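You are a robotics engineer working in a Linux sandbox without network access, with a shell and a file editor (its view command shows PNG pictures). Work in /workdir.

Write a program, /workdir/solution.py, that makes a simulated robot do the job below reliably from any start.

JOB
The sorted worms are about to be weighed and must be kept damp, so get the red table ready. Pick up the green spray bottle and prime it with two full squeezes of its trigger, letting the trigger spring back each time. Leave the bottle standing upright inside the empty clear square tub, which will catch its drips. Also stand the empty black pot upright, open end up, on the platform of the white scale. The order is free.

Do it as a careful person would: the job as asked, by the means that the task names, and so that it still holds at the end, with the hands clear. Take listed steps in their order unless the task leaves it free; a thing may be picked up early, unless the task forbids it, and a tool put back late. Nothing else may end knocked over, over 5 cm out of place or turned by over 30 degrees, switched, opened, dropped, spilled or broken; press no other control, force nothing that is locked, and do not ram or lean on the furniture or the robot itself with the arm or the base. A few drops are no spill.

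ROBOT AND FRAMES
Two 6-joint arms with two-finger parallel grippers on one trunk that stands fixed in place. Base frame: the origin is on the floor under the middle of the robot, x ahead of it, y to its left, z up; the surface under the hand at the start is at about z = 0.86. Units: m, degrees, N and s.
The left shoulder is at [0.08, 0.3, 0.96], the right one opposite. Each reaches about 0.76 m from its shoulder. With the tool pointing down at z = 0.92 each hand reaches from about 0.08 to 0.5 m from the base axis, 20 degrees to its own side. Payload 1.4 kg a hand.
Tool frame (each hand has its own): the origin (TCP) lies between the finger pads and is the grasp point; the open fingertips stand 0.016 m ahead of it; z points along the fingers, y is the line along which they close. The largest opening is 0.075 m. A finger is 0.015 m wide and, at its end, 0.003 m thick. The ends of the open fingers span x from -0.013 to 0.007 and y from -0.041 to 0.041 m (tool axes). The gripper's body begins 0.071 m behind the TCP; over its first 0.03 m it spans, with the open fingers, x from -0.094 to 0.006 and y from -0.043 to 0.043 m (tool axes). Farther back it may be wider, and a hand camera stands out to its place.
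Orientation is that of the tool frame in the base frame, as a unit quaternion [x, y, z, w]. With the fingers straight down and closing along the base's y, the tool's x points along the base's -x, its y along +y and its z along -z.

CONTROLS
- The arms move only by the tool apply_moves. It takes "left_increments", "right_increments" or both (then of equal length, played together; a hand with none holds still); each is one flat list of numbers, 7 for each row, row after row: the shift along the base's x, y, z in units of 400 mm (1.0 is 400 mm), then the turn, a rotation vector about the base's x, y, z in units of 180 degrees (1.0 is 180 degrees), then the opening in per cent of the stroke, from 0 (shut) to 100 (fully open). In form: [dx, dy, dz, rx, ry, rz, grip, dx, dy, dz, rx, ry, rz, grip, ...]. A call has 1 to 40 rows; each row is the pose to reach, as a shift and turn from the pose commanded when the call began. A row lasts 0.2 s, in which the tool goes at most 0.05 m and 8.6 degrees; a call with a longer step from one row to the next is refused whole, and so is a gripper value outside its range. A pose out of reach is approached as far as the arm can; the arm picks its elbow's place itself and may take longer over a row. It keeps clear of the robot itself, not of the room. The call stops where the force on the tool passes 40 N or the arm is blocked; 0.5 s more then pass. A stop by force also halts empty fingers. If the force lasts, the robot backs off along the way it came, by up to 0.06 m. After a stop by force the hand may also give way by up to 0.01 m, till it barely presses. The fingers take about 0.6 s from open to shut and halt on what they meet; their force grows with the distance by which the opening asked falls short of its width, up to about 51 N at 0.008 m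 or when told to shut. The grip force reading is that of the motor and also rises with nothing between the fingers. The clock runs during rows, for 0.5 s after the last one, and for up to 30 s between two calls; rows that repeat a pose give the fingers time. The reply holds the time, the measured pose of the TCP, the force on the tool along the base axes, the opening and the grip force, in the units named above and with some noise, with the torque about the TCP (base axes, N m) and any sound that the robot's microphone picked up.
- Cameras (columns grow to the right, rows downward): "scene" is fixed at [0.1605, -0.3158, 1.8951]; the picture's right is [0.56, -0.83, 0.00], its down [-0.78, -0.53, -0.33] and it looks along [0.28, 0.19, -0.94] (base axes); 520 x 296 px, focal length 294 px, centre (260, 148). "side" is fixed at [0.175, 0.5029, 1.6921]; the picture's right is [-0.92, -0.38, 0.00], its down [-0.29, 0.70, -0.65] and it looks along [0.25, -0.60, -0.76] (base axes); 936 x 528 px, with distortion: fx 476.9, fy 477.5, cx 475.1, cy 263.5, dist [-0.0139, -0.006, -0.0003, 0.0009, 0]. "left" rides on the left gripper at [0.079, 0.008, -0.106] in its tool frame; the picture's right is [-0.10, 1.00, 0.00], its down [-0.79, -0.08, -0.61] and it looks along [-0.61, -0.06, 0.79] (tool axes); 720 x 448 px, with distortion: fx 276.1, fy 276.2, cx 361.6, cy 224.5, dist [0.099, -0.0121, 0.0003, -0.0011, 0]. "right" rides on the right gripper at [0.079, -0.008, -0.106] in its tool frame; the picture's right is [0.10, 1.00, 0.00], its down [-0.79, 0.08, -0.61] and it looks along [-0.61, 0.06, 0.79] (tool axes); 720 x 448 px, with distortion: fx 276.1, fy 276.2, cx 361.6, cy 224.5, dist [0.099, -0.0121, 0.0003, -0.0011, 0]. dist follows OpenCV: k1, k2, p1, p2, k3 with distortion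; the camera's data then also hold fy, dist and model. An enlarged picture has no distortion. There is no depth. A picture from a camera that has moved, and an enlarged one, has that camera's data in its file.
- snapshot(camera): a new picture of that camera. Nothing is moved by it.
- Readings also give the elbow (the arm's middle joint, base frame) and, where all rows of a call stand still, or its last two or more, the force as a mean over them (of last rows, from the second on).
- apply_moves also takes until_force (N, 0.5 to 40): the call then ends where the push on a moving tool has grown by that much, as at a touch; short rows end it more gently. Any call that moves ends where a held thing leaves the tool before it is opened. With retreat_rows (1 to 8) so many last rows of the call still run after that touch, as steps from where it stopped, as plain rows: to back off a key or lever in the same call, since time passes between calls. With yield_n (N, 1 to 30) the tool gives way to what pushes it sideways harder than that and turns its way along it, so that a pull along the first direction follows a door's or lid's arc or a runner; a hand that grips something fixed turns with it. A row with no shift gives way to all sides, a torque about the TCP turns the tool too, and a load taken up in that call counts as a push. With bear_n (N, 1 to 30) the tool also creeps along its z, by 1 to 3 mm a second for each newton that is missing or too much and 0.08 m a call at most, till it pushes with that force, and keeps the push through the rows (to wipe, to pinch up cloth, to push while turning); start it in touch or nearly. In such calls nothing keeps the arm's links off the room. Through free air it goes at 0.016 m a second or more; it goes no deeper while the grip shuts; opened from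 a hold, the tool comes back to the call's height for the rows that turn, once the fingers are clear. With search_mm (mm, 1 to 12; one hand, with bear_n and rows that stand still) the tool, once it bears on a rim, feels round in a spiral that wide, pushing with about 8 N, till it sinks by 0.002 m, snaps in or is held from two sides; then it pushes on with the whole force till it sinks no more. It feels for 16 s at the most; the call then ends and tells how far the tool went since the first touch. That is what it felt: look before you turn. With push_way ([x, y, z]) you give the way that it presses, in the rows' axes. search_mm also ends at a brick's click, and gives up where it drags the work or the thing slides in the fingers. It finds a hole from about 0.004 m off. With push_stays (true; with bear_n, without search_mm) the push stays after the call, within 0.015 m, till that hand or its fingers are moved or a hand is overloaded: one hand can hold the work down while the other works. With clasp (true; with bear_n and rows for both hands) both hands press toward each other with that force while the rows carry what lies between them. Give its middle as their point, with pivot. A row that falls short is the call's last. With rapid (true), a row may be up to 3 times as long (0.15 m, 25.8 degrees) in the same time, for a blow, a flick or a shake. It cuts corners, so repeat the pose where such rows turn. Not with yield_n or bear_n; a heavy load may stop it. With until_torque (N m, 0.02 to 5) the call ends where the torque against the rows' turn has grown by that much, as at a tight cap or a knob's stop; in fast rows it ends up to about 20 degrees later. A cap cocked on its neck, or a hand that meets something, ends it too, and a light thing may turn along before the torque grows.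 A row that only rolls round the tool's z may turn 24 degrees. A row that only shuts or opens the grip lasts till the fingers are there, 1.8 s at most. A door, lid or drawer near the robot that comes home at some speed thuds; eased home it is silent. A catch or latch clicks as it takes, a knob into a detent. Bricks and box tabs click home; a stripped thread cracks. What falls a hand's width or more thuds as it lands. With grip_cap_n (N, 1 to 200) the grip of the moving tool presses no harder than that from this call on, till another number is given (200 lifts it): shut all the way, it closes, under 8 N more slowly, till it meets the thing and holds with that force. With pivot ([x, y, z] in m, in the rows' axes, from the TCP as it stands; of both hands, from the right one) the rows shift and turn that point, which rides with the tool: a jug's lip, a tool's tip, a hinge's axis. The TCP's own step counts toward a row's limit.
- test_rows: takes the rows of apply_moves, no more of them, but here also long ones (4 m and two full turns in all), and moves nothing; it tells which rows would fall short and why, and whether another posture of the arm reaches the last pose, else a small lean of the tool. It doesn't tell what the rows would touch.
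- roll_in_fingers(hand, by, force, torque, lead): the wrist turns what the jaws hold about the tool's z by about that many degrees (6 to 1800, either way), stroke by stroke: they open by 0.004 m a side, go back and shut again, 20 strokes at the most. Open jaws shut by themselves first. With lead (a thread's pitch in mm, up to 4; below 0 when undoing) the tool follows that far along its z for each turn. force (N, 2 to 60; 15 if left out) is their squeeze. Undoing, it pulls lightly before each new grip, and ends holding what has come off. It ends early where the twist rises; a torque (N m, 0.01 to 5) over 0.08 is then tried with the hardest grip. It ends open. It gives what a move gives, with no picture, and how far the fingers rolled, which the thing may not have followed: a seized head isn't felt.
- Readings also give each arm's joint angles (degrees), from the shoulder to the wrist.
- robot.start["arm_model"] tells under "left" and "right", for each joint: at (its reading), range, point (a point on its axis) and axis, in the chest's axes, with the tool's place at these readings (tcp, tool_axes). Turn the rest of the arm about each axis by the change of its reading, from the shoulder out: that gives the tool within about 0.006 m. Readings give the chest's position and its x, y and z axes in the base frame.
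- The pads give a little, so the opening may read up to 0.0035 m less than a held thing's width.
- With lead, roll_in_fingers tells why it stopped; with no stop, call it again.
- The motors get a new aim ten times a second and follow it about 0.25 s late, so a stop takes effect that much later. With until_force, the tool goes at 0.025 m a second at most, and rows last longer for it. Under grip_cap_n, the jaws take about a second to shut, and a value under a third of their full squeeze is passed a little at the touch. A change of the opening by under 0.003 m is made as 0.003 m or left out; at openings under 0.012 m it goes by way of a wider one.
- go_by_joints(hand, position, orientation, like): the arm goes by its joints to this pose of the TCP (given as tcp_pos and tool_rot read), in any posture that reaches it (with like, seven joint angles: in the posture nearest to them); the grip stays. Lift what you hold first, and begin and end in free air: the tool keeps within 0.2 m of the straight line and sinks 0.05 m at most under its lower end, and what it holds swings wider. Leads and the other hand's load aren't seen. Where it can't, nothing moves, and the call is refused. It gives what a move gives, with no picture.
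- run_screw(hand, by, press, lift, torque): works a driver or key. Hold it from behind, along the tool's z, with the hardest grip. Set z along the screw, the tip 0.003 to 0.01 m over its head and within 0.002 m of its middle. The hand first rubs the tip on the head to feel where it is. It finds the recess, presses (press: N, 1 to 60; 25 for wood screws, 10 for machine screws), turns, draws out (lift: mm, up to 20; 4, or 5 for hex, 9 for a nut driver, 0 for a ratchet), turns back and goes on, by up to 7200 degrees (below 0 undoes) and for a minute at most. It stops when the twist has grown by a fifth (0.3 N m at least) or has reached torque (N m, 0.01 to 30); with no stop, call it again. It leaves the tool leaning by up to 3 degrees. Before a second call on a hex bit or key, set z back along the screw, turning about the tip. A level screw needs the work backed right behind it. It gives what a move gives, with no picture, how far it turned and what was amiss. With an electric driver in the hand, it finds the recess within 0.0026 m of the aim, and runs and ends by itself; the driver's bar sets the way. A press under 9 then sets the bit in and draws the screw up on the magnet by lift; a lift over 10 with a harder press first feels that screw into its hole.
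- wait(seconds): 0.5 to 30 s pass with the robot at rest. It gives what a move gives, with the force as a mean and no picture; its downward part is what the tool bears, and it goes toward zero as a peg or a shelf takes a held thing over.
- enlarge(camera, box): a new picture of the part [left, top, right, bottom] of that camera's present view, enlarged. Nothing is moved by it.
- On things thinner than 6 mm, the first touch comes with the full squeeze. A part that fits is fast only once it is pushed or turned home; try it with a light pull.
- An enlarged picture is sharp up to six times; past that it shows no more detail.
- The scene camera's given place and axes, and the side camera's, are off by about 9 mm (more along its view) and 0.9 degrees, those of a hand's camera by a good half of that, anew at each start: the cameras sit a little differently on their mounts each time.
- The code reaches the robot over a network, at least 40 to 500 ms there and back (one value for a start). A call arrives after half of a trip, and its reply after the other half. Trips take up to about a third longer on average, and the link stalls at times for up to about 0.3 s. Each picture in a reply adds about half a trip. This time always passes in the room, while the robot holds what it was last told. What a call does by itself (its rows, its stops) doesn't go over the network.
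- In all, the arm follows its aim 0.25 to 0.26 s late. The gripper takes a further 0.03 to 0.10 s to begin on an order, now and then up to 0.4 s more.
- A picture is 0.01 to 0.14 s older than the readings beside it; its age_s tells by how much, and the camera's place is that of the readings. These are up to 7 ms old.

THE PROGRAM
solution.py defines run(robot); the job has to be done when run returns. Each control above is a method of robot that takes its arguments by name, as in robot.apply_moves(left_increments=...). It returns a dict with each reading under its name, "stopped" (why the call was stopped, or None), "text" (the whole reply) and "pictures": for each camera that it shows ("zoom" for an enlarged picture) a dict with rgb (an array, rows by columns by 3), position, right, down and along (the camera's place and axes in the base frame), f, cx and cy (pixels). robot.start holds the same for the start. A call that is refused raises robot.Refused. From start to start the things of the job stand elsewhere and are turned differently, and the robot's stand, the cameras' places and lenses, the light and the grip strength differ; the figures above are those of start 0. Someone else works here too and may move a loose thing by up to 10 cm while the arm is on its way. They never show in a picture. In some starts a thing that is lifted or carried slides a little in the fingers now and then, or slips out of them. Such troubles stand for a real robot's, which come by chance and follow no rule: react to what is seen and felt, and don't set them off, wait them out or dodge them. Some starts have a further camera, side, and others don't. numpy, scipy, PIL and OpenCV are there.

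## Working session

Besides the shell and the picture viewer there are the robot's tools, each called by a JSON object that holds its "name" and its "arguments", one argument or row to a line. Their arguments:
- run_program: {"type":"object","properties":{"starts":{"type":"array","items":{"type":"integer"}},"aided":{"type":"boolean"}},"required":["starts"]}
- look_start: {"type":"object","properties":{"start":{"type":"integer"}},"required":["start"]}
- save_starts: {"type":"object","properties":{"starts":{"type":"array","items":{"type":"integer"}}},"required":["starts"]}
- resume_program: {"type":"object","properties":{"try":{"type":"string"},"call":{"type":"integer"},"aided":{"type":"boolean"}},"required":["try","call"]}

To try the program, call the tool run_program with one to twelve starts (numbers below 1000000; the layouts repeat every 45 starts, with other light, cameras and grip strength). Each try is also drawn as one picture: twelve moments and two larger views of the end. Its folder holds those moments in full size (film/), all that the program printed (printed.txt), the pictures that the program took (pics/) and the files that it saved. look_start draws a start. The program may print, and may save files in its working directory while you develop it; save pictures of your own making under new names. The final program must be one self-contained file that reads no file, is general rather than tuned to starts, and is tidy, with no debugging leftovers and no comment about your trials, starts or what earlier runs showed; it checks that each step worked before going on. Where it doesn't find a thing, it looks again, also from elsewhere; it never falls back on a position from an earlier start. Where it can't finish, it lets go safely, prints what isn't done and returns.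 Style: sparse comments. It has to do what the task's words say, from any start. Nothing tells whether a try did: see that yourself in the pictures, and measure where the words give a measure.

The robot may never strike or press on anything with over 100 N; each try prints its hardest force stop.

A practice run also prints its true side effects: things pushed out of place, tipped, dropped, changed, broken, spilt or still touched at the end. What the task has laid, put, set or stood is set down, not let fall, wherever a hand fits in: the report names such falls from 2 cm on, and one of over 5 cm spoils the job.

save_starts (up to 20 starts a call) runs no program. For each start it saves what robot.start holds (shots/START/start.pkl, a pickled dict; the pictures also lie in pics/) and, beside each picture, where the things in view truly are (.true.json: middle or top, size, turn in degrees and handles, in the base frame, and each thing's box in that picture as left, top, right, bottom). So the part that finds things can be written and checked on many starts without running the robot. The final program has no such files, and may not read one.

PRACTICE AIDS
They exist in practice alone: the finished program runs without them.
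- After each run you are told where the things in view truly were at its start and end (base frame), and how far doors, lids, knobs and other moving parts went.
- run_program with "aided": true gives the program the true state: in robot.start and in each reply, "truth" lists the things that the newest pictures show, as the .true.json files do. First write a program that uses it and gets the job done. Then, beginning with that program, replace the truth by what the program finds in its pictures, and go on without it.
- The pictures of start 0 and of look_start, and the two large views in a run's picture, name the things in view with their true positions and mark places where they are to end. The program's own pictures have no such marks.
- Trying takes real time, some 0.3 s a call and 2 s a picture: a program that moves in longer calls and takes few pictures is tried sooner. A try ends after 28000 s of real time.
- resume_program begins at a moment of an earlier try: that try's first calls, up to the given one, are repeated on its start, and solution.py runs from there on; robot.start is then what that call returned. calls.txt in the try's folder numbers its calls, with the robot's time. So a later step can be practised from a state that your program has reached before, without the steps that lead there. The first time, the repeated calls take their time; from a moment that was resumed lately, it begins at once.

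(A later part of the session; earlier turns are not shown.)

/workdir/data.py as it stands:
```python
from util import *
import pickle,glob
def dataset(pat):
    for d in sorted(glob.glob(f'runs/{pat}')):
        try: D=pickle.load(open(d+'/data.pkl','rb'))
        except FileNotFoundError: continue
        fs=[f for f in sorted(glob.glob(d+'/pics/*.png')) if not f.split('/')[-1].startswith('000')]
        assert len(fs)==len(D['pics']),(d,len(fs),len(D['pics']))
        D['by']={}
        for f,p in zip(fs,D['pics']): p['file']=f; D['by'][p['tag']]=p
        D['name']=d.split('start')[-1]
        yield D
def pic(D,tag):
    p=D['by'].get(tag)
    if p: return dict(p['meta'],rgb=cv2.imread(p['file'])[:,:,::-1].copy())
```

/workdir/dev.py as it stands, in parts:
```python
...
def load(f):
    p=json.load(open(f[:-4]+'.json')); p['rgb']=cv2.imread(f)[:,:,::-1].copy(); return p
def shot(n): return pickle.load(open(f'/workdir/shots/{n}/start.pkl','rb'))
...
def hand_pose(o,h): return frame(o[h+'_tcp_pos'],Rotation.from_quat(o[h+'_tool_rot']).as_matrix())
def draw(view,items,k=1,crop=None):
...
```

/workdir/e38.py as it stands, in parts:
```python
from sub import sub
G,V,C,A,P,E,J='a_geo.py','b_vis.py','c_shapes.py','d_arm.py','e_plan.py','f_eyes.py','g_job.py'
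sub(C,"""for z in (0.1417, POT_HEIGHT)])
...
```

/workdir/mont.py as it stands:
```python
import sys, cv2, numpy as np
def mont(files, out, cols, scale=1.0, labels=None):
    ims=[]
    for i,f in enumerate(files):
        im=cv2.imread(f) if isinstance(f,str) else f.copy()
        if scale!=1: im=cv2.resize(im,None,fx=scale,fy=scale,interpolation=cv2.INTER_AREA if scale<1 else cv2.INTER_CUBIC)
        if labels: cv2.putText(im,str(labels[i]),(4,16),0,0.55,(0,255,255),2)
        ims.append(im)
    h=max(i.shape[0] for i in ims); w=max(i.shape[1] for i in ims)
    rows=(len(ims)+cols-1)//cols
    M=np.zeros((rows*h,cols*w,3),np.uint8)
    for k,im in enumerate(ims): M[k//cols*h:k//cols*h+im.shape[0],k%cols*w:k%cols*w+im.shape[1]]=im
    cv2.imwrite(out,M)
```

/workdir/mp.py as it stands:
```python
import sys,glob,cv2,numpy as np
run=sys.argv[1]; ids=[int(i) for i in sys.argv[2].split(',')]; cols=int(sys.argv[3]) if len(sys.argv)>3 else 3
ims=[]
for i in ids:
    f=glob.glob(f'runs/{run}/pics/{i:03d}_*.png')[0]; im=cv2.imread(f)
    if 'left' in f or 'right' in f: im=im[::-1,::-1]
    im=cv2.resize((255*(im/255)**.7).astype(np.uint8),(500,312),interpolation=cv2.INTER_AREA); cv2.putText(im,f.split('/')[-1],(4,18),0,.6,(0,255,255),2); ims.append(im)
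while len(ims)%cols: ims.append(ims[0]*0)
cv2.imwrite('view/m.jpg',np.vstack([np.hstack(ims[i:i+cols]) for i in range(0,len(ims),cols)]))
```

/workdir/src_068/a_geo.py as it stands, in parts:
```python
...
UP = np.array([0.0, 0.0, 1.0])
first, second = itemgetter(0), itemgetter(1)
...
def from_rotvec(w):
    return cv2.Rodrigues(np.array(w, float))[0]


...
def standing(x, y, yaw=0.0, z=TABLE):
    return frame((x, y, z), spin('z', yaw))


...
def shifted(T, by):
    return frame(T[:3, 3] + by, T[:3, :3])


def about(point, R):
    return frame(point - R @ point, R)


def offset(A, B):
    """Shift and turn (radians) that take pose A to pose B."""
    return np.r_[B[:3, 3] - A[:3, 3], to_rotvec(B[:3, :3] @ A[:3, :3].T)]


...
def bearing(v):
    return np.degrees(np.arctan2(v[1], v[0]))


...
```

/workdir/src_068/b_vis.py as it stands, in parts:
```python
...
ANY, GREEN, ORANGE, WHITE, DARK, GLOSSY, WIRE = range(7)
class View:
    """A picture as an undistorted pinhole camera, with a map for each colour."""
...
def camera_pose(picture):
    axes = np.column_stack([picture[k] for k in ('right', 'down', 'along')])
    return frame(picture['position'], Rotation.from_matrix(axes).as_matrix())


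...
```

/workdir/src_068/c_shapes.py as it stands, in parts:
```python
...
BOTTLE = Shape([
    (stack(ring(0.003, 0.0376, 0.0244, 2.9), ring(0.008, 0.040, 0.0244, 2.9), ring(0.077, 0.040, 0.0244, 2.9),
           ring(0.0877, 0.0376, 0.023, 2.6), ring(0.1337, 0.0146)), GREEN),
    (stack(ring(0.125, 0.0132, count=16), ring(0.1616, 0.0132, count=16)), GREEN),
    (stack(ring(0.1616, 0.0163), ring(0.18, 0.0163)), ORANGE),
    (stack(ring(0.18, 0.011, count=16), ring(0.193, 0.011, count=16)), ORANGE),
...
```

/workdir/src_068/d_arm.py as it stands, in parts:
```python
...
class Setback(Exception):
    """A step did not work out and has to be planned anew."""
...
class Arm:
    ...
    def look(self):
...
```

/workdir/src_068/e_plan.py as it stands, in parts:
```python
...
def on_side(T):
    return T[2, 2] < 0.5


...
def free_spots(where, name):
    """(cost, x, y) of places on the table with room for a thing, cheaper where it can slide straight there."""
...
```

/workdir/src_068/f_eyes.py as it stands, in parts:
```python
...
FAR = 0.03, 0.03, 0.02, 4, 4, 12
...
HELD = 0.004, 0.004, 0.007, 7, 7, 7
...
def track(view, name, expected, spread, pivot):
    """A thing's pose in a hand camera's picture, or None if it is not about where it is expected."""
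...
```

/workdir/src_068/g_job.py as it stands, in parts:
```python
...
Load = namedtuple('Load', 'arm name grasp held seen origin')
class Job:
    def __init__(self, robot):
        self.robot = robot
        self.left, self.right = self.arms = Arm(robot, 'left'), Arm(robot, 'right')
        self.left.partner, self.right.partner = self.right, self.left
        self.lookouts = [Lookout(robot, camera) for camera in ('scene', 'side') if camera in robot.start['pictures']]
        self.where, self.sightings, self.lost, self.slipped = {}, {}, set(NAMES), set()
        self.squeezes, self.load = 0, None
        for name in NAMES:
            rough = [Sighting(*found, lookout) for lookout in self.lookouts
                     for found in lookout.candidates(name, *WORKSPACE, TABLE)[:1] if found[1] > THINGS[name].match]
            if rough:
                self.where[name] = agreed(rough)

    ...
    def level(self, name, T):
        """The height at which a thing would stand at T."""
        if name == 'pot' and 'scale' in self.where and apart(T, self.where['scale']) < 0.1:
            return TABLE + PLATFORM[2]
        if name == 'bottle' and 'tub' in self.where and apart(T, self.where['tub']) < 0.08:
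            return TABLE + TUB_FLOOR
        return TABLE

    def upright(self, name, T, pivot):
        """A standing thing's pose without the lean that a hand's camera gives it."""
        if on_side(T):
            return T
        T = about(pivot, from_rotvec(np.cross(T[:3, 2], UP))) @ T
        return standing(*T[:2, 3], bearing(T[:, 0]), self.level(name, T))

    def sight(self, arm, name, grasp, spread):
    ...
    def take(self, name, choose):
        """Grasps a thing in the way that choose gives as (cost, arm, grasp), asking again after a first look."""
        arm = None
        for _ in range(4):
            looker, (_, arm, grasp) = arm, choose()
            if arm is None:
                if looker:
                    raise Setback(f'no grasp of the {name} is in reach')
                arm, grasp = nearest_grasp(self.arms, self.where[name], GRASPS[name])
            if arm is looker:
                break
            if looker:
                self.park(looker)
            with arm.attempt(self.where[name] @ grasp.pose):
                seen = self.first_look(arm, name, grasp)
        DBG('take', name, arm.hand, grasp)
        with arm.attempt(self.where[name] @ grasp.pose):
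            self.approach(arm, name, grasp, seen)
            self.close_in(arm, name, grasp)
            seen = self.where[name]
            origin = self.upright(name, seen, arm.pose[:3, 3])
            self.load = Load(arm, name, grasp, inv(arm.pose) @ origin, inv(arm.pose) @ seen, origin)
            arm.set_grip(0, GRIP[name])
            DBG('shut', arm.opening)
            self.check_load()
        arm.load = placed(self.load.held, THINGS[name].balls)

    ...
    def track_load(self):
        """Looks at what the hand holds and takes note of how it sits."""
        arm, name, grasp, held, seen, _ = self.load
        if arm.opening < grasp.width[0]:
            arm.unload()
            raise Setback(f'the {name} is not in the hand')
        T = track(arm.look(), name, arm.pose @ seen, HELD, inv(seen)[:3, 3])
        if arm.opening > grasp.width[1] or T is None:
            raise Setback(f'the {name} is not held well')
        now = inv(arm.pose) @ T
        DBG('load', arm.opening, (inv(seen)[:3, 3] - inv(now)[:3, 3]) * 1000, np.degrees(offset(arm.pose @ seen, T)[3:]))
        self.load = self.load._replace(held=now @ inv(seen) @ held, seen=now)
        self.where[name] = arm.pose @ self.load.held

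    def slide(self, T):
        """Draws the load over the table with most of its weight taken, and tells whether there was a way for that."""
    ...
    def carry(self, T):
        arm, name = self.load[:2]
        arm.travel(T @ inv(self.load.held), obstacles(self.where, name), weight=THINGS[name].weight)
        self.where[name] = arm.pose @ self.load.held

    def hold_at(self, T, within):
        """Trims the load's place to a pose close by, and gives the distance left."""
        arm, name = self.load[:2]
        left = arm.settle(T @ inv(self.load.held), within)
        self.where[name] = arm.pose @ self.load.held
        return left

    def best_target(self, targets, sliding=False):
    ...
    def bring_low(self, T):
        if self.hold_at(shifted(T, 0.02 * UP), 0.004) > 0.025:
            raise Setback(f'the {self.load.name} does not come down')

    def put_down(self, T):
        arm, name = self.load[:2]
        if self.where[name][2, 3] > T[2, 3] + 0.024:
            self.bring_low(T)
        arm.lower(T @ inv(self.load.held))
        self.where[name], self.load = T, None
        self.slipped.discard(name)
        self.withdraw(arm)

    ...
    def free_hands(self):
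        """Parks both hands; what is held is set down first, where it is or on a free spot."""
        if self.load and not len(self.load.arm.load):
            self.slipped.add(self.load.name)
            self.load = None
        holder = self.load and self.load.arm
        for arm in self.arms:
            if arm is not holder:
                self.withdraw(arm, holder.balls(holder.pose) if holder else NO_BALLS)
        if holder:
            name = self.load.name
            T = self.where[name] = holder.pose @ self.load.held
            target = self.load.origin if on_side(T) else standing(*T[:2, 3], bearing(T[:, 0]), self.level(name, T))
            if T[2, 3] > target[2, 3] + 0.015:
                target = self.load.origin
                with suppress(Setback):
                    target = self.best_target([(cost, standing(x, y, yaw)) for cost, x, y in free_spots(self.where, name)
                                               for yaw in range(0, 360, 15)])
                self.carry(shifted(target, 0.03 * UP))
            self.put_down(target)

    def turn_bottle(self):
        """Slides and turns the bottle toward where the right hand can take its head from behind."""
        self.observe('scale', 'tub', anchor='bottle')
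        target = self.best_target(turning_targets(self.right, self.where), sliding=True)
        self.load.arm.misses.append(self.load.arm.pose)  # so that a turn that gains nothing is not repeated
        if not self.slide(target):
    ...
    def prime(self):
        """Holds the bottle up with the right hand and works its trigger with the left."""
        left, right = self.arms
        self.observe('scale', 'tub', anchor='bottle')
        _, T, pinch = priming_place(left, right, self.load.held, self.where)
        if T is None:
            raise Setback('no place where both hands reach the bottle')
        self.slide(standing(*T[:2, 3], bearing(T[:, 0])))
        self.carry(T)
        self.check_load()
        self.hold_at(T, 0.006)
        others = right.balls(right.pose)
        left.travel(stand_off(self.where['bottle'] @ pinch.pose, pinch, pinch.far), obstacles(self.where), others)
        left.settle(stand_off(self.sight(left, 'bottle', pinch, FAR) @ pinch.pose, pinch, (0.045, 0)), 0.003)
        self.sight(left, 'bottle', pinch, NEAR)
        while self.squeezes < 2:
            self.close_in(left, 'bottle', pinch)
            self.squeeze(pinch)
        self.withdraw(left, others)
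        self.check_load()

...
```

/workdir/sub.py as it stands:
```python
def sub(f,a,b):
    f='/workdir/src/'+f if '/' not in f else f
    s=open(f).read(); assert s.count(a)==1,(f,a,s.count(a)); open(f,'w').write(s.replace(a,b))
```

View /workdir/runs/071_start223/film.png

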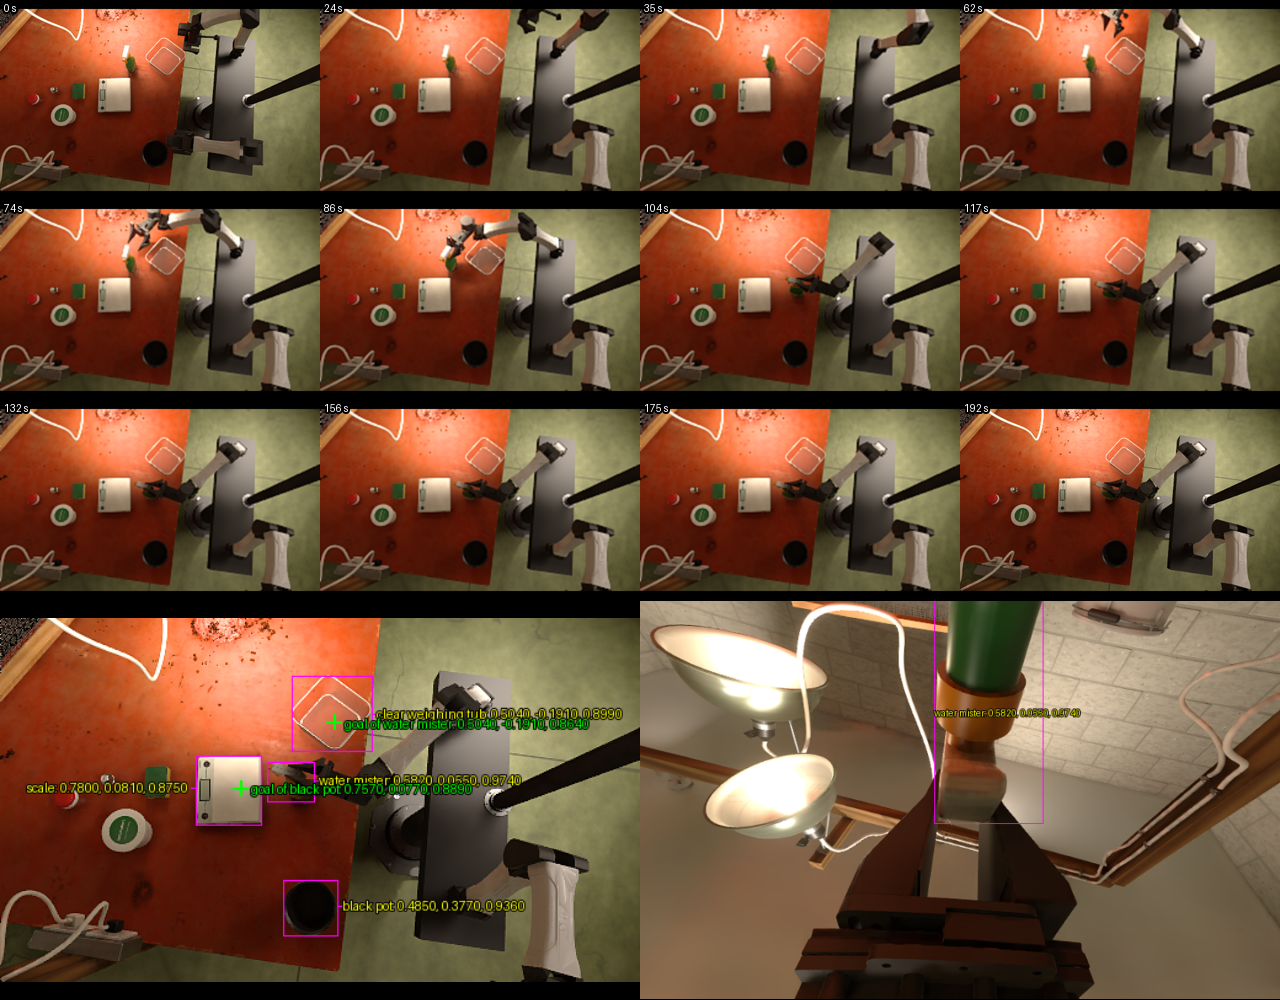

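```bash
cd /workdir && python3 mp.py 071_start223 39,42,49 3; sed -n 36,53p runs/071_start223/calls.txt | tr '\n' ';'; python3 - <<'EOF'
import json
for i in(42,49):
    p=json.load(open(f'/workdir/runs/071_start223/pics/{i:03d}_right.json')); print(i,p['position'],p['along'])
EOF
```

```text
36 89.1 s snapshot;37 89.6 s enlarge;38 104.4 s apply_moves;39 104.7 s snapshot;40 107.2 s apply_moves;41 108.4 s apply_moves;42 110.3 s apply_moves;43 111.6 s apply_moves;44 113.1 s apply_moves;45 114.4 s apply_moves;46 115.9 s apply_moves;47 117.2 s apply_moves;48 118.8 s apply_moves;49 120.1 s apply_moves;50 121.7 s apply_moves;51 123.0 s apply_moves;52 124.7 s apply_moves;53 126.0 s apply_moves;42 [0.6566, -0.215, 0.9433] [0.2808, 0.7127, 0.6428]
49 [0.4123, 0.0349, 1.0102] [0.6887, -0.0557, 0.723]
```

View /workdir/view/m.jpg

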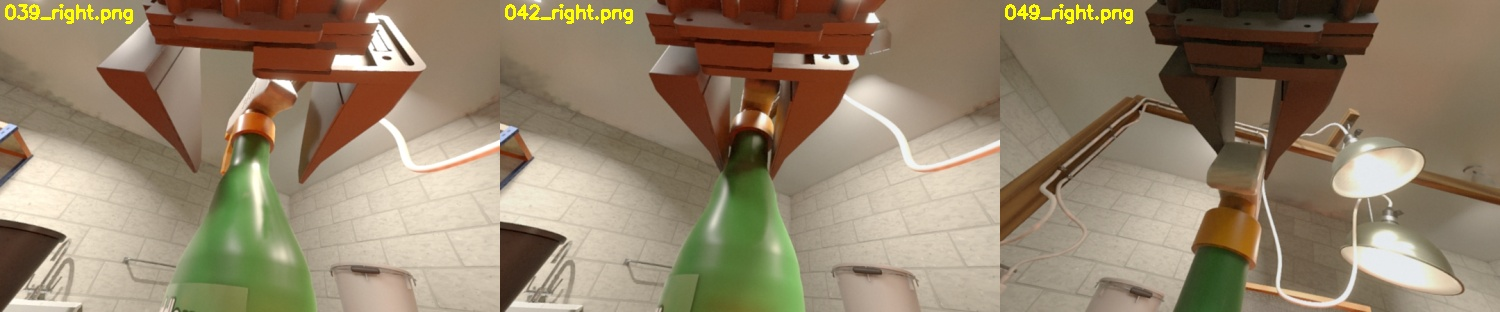

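```bash
cd /workdir && cat > w5.py <<'EOF'
import dev
from dev import *
G=dev.__dict__
def SHOW(tag,view,name,T,match,*a): print('  match',round(match,2),T[:3,3],bearing(T[:,0]))
G['SHOW']=SHOW
st=shot(0); mount=inv(hand_pose(st,'right'))@camera_pose(st['pictures']['right'])
def V(i):
    p=load(f'runs/071_start223/pics/{i:03d}_right.png'); v=View(p); v.maps[WHITE][:]=.7; return v,v.pose@inv(mount)
v,P=V(42); T=track(v,'bottle',standing(.71,-.12,88),FAR,(0,0,.143)); seen=inv(P)@T
v,P=V(49); E=P@seen; print(E[:3,3])
print(track(v,'bottle',E,HELD,inv(seen)[:3,3]) is not None)
S=standing(*E[:2,3],bearing(E[:,0]))
T=track(v,'bottle',S,FAR,inv(seen)[:3,3]); print((inv(T)@P)[:3,3])
cv2.imwrite('view/m.jpg',draw(v,[(BOTTLE,T)],1.6)[::-1,::-1])
EOF
python3 w5.py
```

```text
  match 0.34 [ 0.7032 -0.1178  0.8805] 83.34174594237777
[0.5262 0.0311 0.9595]
  match 0.13 [0.5385 0.0163 0.9537] 13.310916498011101
False
  match 0.41 [0.5233 0.0469 0.8844] -6.5214775718248115
[-0.0111 -0.0018  0.2225]
```

View /workdir/view/m.jpg

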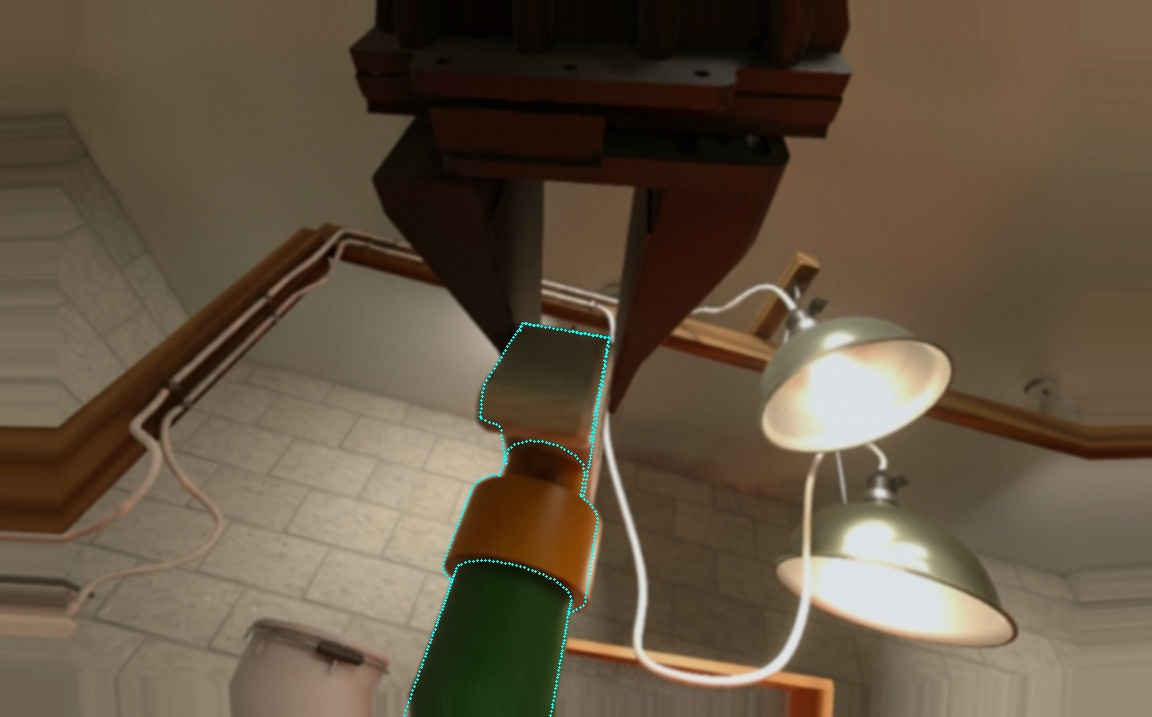

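```bash
cd /workdir && python3 - <<'EOF'
from sub import sub
g='g_job.py'
sub(g,"self.squeezes, self.load = 0, None","self.squeezes, self.load, self.stuck = 0, None, 0")
sub(g,'''    def upright(self, name, T, pivot):
        """A standing thing's pose without the lean that a hand's camera gives it."""
        if on_side(T):
            return T
        T = about(pivot, from_rotvec(np.cross(T[:3, 2], UP))) @ T
        return standing(*T[:2, 3], bearing(T[:, 0]), self.level(name, T))
''','''    def stood(self, name, T):
        return standing(*T[:2, 3], bearing(T[:, 0]), self.level(name, T))

    def upright(self, name, T, pivot):
        """A standing thing's pose without the lean that a hand's camera gives it."""
        return T if on_side(T) else self.stood(name, about(pivot, from_rotvec(np.cross(T[:3, 2], UP))) @ T)
''')
sub(g,"self.load = Load(arm, name, grasp, inv(arm.pose) @ origin, inv(arm.pose) @ seen, origin)",
      "self.load, self.stuck = Load(arm, name, grasp, inv(arm.pose) @ origin, inv(arm.pose) @ seen, origin), 0")
sub(g,'''        T = track(arm.look(), name, arm.pose @ seen, HELD, inv(seen)[:3, 3])
        if arm.opening > grasp.width[1] or T is None:
            raise Setback(f'the {name} is not held well')
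        now = inv(arm.pose) @ T
        DBG('load', arm.opening, (inv(seen)[:3, 3] - inv(now)[:3, 3]) * 1000, np.degrees(offset(arm.pose @ seen, T)[3:]))
        self.load = self.load._replace(held=now @ inv(seen) @ held, seen=now)
        self.where[name] = arm.pose @ self.load.held
''','''        view, pivot = arm.look(), inv(seen)[:3, 3]
        T = track(view, name, arm.pose @ seen, HELD, pivot)
        good = T is not None and arm.opening <= grasp.width[1]
        if T is None:  # it may have stayed on the table while the hand rose
            T = track(view, name, self.stood(name, arm.pose @ seen), FAR, pivot)
        if T is not None:
            now = inv(arm.pose) @ T
            DBG('load', arm.opening, (pivot - inv(now)[:3, 3]) * 1000, np.degrees(offset(arm.pose @ seen, T)[3:]))
            self.load = self.load._replace(held=now @ inv(seen) @ held, seen=now)
            self.where[name] = arm.pose @ self.load.held
        if not good:
            raise Setback(f'the {name} is not held well')
''')
sub(g,'''        if self.where[name][2, 3] > T[2, 3] + 0.024:
            self.bring_low(T)
''','''        if self.where[name][2, 3] > T[2, 3] + 0.024:
            self.hold_at(shifted(T, 0.02 * UP), 0.004)
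''')
sub(g,'''        """Parks both hands; what is held is set down first, where it is or on a free spot."""
        if self.load and not len(self.load.arm.load):
''','''        """Parks both hands; what is held is set down first."""
        self.stuck += 1
        if self.load and (self.stuck > 5 or not len(self.load.arm.load)):
''')
sub(g,'''        if holder:
            name = self.load.name
            T = self.where[name] = holder.pose @ self.load.held
            target = self.load.origin if on_side(T) else standing(*T[:2, 3], bearing(T[:, 0]), self.level(name, T))
            if T[2, 3] > target[2, 3] + 0.015:
                target = self.load.origin
                with suppress(Setback):
                    target = self.best_target([(cost, standing(x, y, yaw)) for cost, x, y in free_spots(self.where, name)
                                               for yaw in range(0, 360, 15)])
                self.carry(shifted(target, 0.03 * UP))
            self.put_down(target)
''','''        if holder:
            self.set_aside()

    def set_aside(self):
        """Sets the load down on a free spot, or straight down if it hangs low or no other way has worked."""
        arm, name = self.load[:2]
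        T = self.where[name] = arm.pose @ self.load.held
        target = self.load.origin if on_side(T) else self.stood(name, T)
        if T[2, 3] > target[2, 3] + 0.015 and self.stuck <= 2:
            target = self.load.origin
            with suppress(Setback):
                target = self.best_target([(cost, standing(x, y, yaw)) for cost, x, y in free_spots(self.where, name)
                                           for yaw in range(0, 360, 15)])
            self.carry(shifted(target, 0.03 * UP))
            self.bring_low(target)
        self.put_down(target)
''')
sub(g,"self.slide(standing(*T[:2, 3], bearing(T[:, 0])))","self.slide(standing(*T[:2, 3], bearing(T[:, 0])))")
EOF
cat x_topple.py; cat probe1.py; grep -n "def standing" -A3 src/a_geo.py
```

```text
_todo=Job.left_to_do
def _only_pot(self): return [s for s in _todo(self) if 'pot' in s[0]]
Job.left_to_do=_only_pot
_tend=Job.tend_pot
def _topple(self):
    if getattr(self,'toppled',False): return _tend(self)
    rng=np.random.default_rng(int(self.robot.start['pictures']['scene']['rgb'].sum()))
    self.take('pot', lambda: best_transfer(self.arms, self.where, 'pot', platform_targets(self.where), False))
    self.toppled=True; arm,held=self.load.arm,self.load.held
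    self.carry(shifted(self.where['pot'],.09*UP))
    here=self.where['pot']; blocks=obstacles(self.where,'pot'); plat=self.where['scale'][:3,3]
    A=rng.choice([0,20,160,180,205,270,300,335])
    for k in range(6000):
        a=A+rng.normal(0,5+k/100); spot=here[:3,3]+rng.uniform(0,.7)*(plat-here[:3,3])+rng.normal(0,.03,3); spot[0]=max(spot[0],.47)
        T=frame(spot,spin('z',a)@spin('y',80-k/100*(k<2500)-25*(k>=2500))@spin('z',rng.uniform(0,360)))
        T=shifted(T,(TABLE+.025-apply(T,POT.points)[:,2].min())*UP); P=T@inv(held)
        if arm.room(P)>10 and arm.gap(P,blocks)>.03 and clearance(placed(T,THINGS['pot'].balls),blocks)>.015 and norm(offset(arm.goal,P)[3:])<1.9 and T[0,3]+.12*T[0,2]>.44: break
    DBG('TOPPLE toward',a,T,k)
    self.carry(shifted(T,.03*UP)); self.carry(T); arm.set_grip(.05); arm.unload()
    arm.play([shifted(arm.goal,.05*T[:3,2]+.02*UP)]); arm.at_work=None; self.robot.wait(seconds=2)
    raise Setback('toppled on purpose')
Job.tend_pot=_topple
def run(robot):
    s=robot.start
    print(s['time'],s['stopped'],{k:v for k,v in s.items() if k.split('_')[0] in('left',) and k.split('_')[-1] in('pos','rot','force','opening','angles')})
    r=robot.snapshot(camera='side')
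    print([(x['centre'],x['tilt'],x['foot_top_z']) for x in r['truth'] if x['name']=='black pot'])
42:def standing(x, y, yaw=0.0, z=TABLE):
43-    return frame((x, y, z), spin('z', yaw))
44-
45-
```

```bash
cd /workdir && ls && diff -r src src_068 | head -200
```

```text
b1.py
build.py
c1.py
c2.py
data.py
dev.py
e1.py
e2.py
e3.py
e35.py
e36.py
e37.py
e38.py
e4.py
f1.py
f2.py
f3.py
final_037.py
final_042.py
final_049.py
final_052.py
final_069.py
g1.py
g2.py
g3.py
h1.py
h2.py
h3.py
j1.py
k1.py
kin.py
l.sh
m.py
mont.py
mot.py
mp.py
mv.py
mvs.py
o1.py
o2.py
o3.py
o4.py
p0.txt
p1.py
p1.txt
p2.py
p3.py
p4.py
par.sh
peek.py
pics
probe1.py
probe2.py
probe3.tpl
pt1.py
pt2.py
pv.py
q1.py
r1.py
r2.py
runs
shots
solution.py
src
src_025
src_029
src_031
src_032
src_033
src_034
src_035
src_037
src_040
src_041
src_047
src_048
src_049
src_051
src_068
st.sh
start0
sub.py
summ.py
t.py
t0.py
t1.py
t2.py
u1.py
u2.py
util.py
v1.py
view
w1.py
w2.py
w3.py
w4.py
w5.py
x1.py
x_blind.py
x_noside.py
x_pot.py
x_topple.py
x_tub.py
diff -r src/g_job.py src_068/g_job.py
15c15
<         self.squeezes, self.load, self.stuck = 0, None, 0
---
>         self.squeezes, self.load = 0, None
95,97d94
<     def stood(self, name, T):
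<         return standing(*T[:2, 3], bearing(T[:, 0]), self.level(name, T))
< 
100c97,100
<         return T if on_side(T) else self.stood(name, about(pivot, from_rotvec(np.cross(T[:3, 2], UP))) @ T)
---
>         if on_side(T):
>             return T
>         T = about(pivot, from_rotvec(np.cross(T[:3, 2], UP))) @ T
>         return standing(*T[:2, 3], bearing(T[:, 0]), self.level(name, T))
179c179
<             self.load, self.stuck = Load(arm, name, grasp, inv(arm.pose) @ origin, inv(arm.pose) @ seen, origin), 0
---
>             self.load = Load(arm, name, grasp, inv(arm.pose) @ origin, inv(arm.pose) @ seen, origin)
198,208c198,199
<         view, pivot = arm.look(), inv(seen)[:3, 3]
<         T = track(view, name, arm.pose @ seen, HELD, pivot)
<         good = T is not None and arm.opening <= grasp.width[1]
<         if T is None:  # it may have stayed on the table while the hand rose
<             T = track(view, name, self.stood(name, arm.pose @ seen), FAR, pivot)
<         if T is not None:
<             now = inv(arm.pose) @ T
<             DBG('load', arm.opening, (pivot - inv(now)[:3, 3]) * 1000, np.degrees(offset(arm.pose @ seen, T)[3:]))
<             self.load = self.load._replace(held=now @ inv(seen) @ held, seen=now)
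<             self.where[name] = arm.pose @ self.load.held
<         if not good:
---
>         T = track(arm.look(), name, arm.pose @ seen, HELD, inv(seen)[:3, 3])
>         if arm.opening > grasp.width[1] or T is None:
209a201,204
>         now = inv(arm.pose) @ T
>         DBG('load', arm.opening, (inv(seen)[:3, 3] - inv(now)[:3, 3]) * 1000, np.degrees(offset(arm.pose @ seen, T)[3:]))
>         self.load = self.load._replace(held=now @ inv(seen) @ held, seen=now)
>         self.where[name] = arm.pose @ self.load.held
273c268
<             self.hold_at(shifted(T, 0.02 * UP), 0.004)
---
>             self.bring_low(T)
302,304c297,298
<         """Parks both hands; what is held is set down first."""
<         self.stuck += 1
<         if self.load and (self.stuck > 5 or not len(self.load.arm.load)):
---
>         """Parks both hands; what is held is set down first, where it is or on a free spot."""
>         if self.load and not len(self.load.arm.load):
312,326c306,315
<             self.set_aside()
< 
<     def set_aside(self):
<         """Sets the load down on a free spot, or straight down if it hangs low or no other way has worked."""
<         arm, name = self.load[:2]
<         T = self.where[name] = arm.pose @ self.load.held
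<         target = self.load.origin if on_side(T) else self.stood(name, T)
<         if T[2, 3] > target[2, 3] + 0.015 and self.stuck <= 2:
<             target = self.load.origin
<             with suppress(Setback):
<                 target = self.best_target([(cost, standing(x, y, yaw)) for cost, x, y in free_spots(self.where, name)
<                                            for yaw in range(0, 360, 15)])
<             self.carry(shifted(target, 0.03 * UP))
<             self.bring_low(target)
<         self.put_down(target)
---
>             name = self.load.name
>             T = self.where[name] = holder.pose @ self.load.held
>             target = self.load.origin if on_side(T) else standing(*T[:2, 3], bearing(T[:, 0]), self.level(name, T))
>             if T[2, 3] > target[2, 3] + 0.015:
>                 target = self.load.origin
>                 with suppress(Setback):
>                     target = self.best_target([(cost, standing(x, y, yaw)) for cost, x, y in free_spots(self.where, name)
>                                                for yaw in range(0, 360, 15)])
>                 self.carry(shifted(target, 0.03 * UP))
>             self.put_down(target)
```

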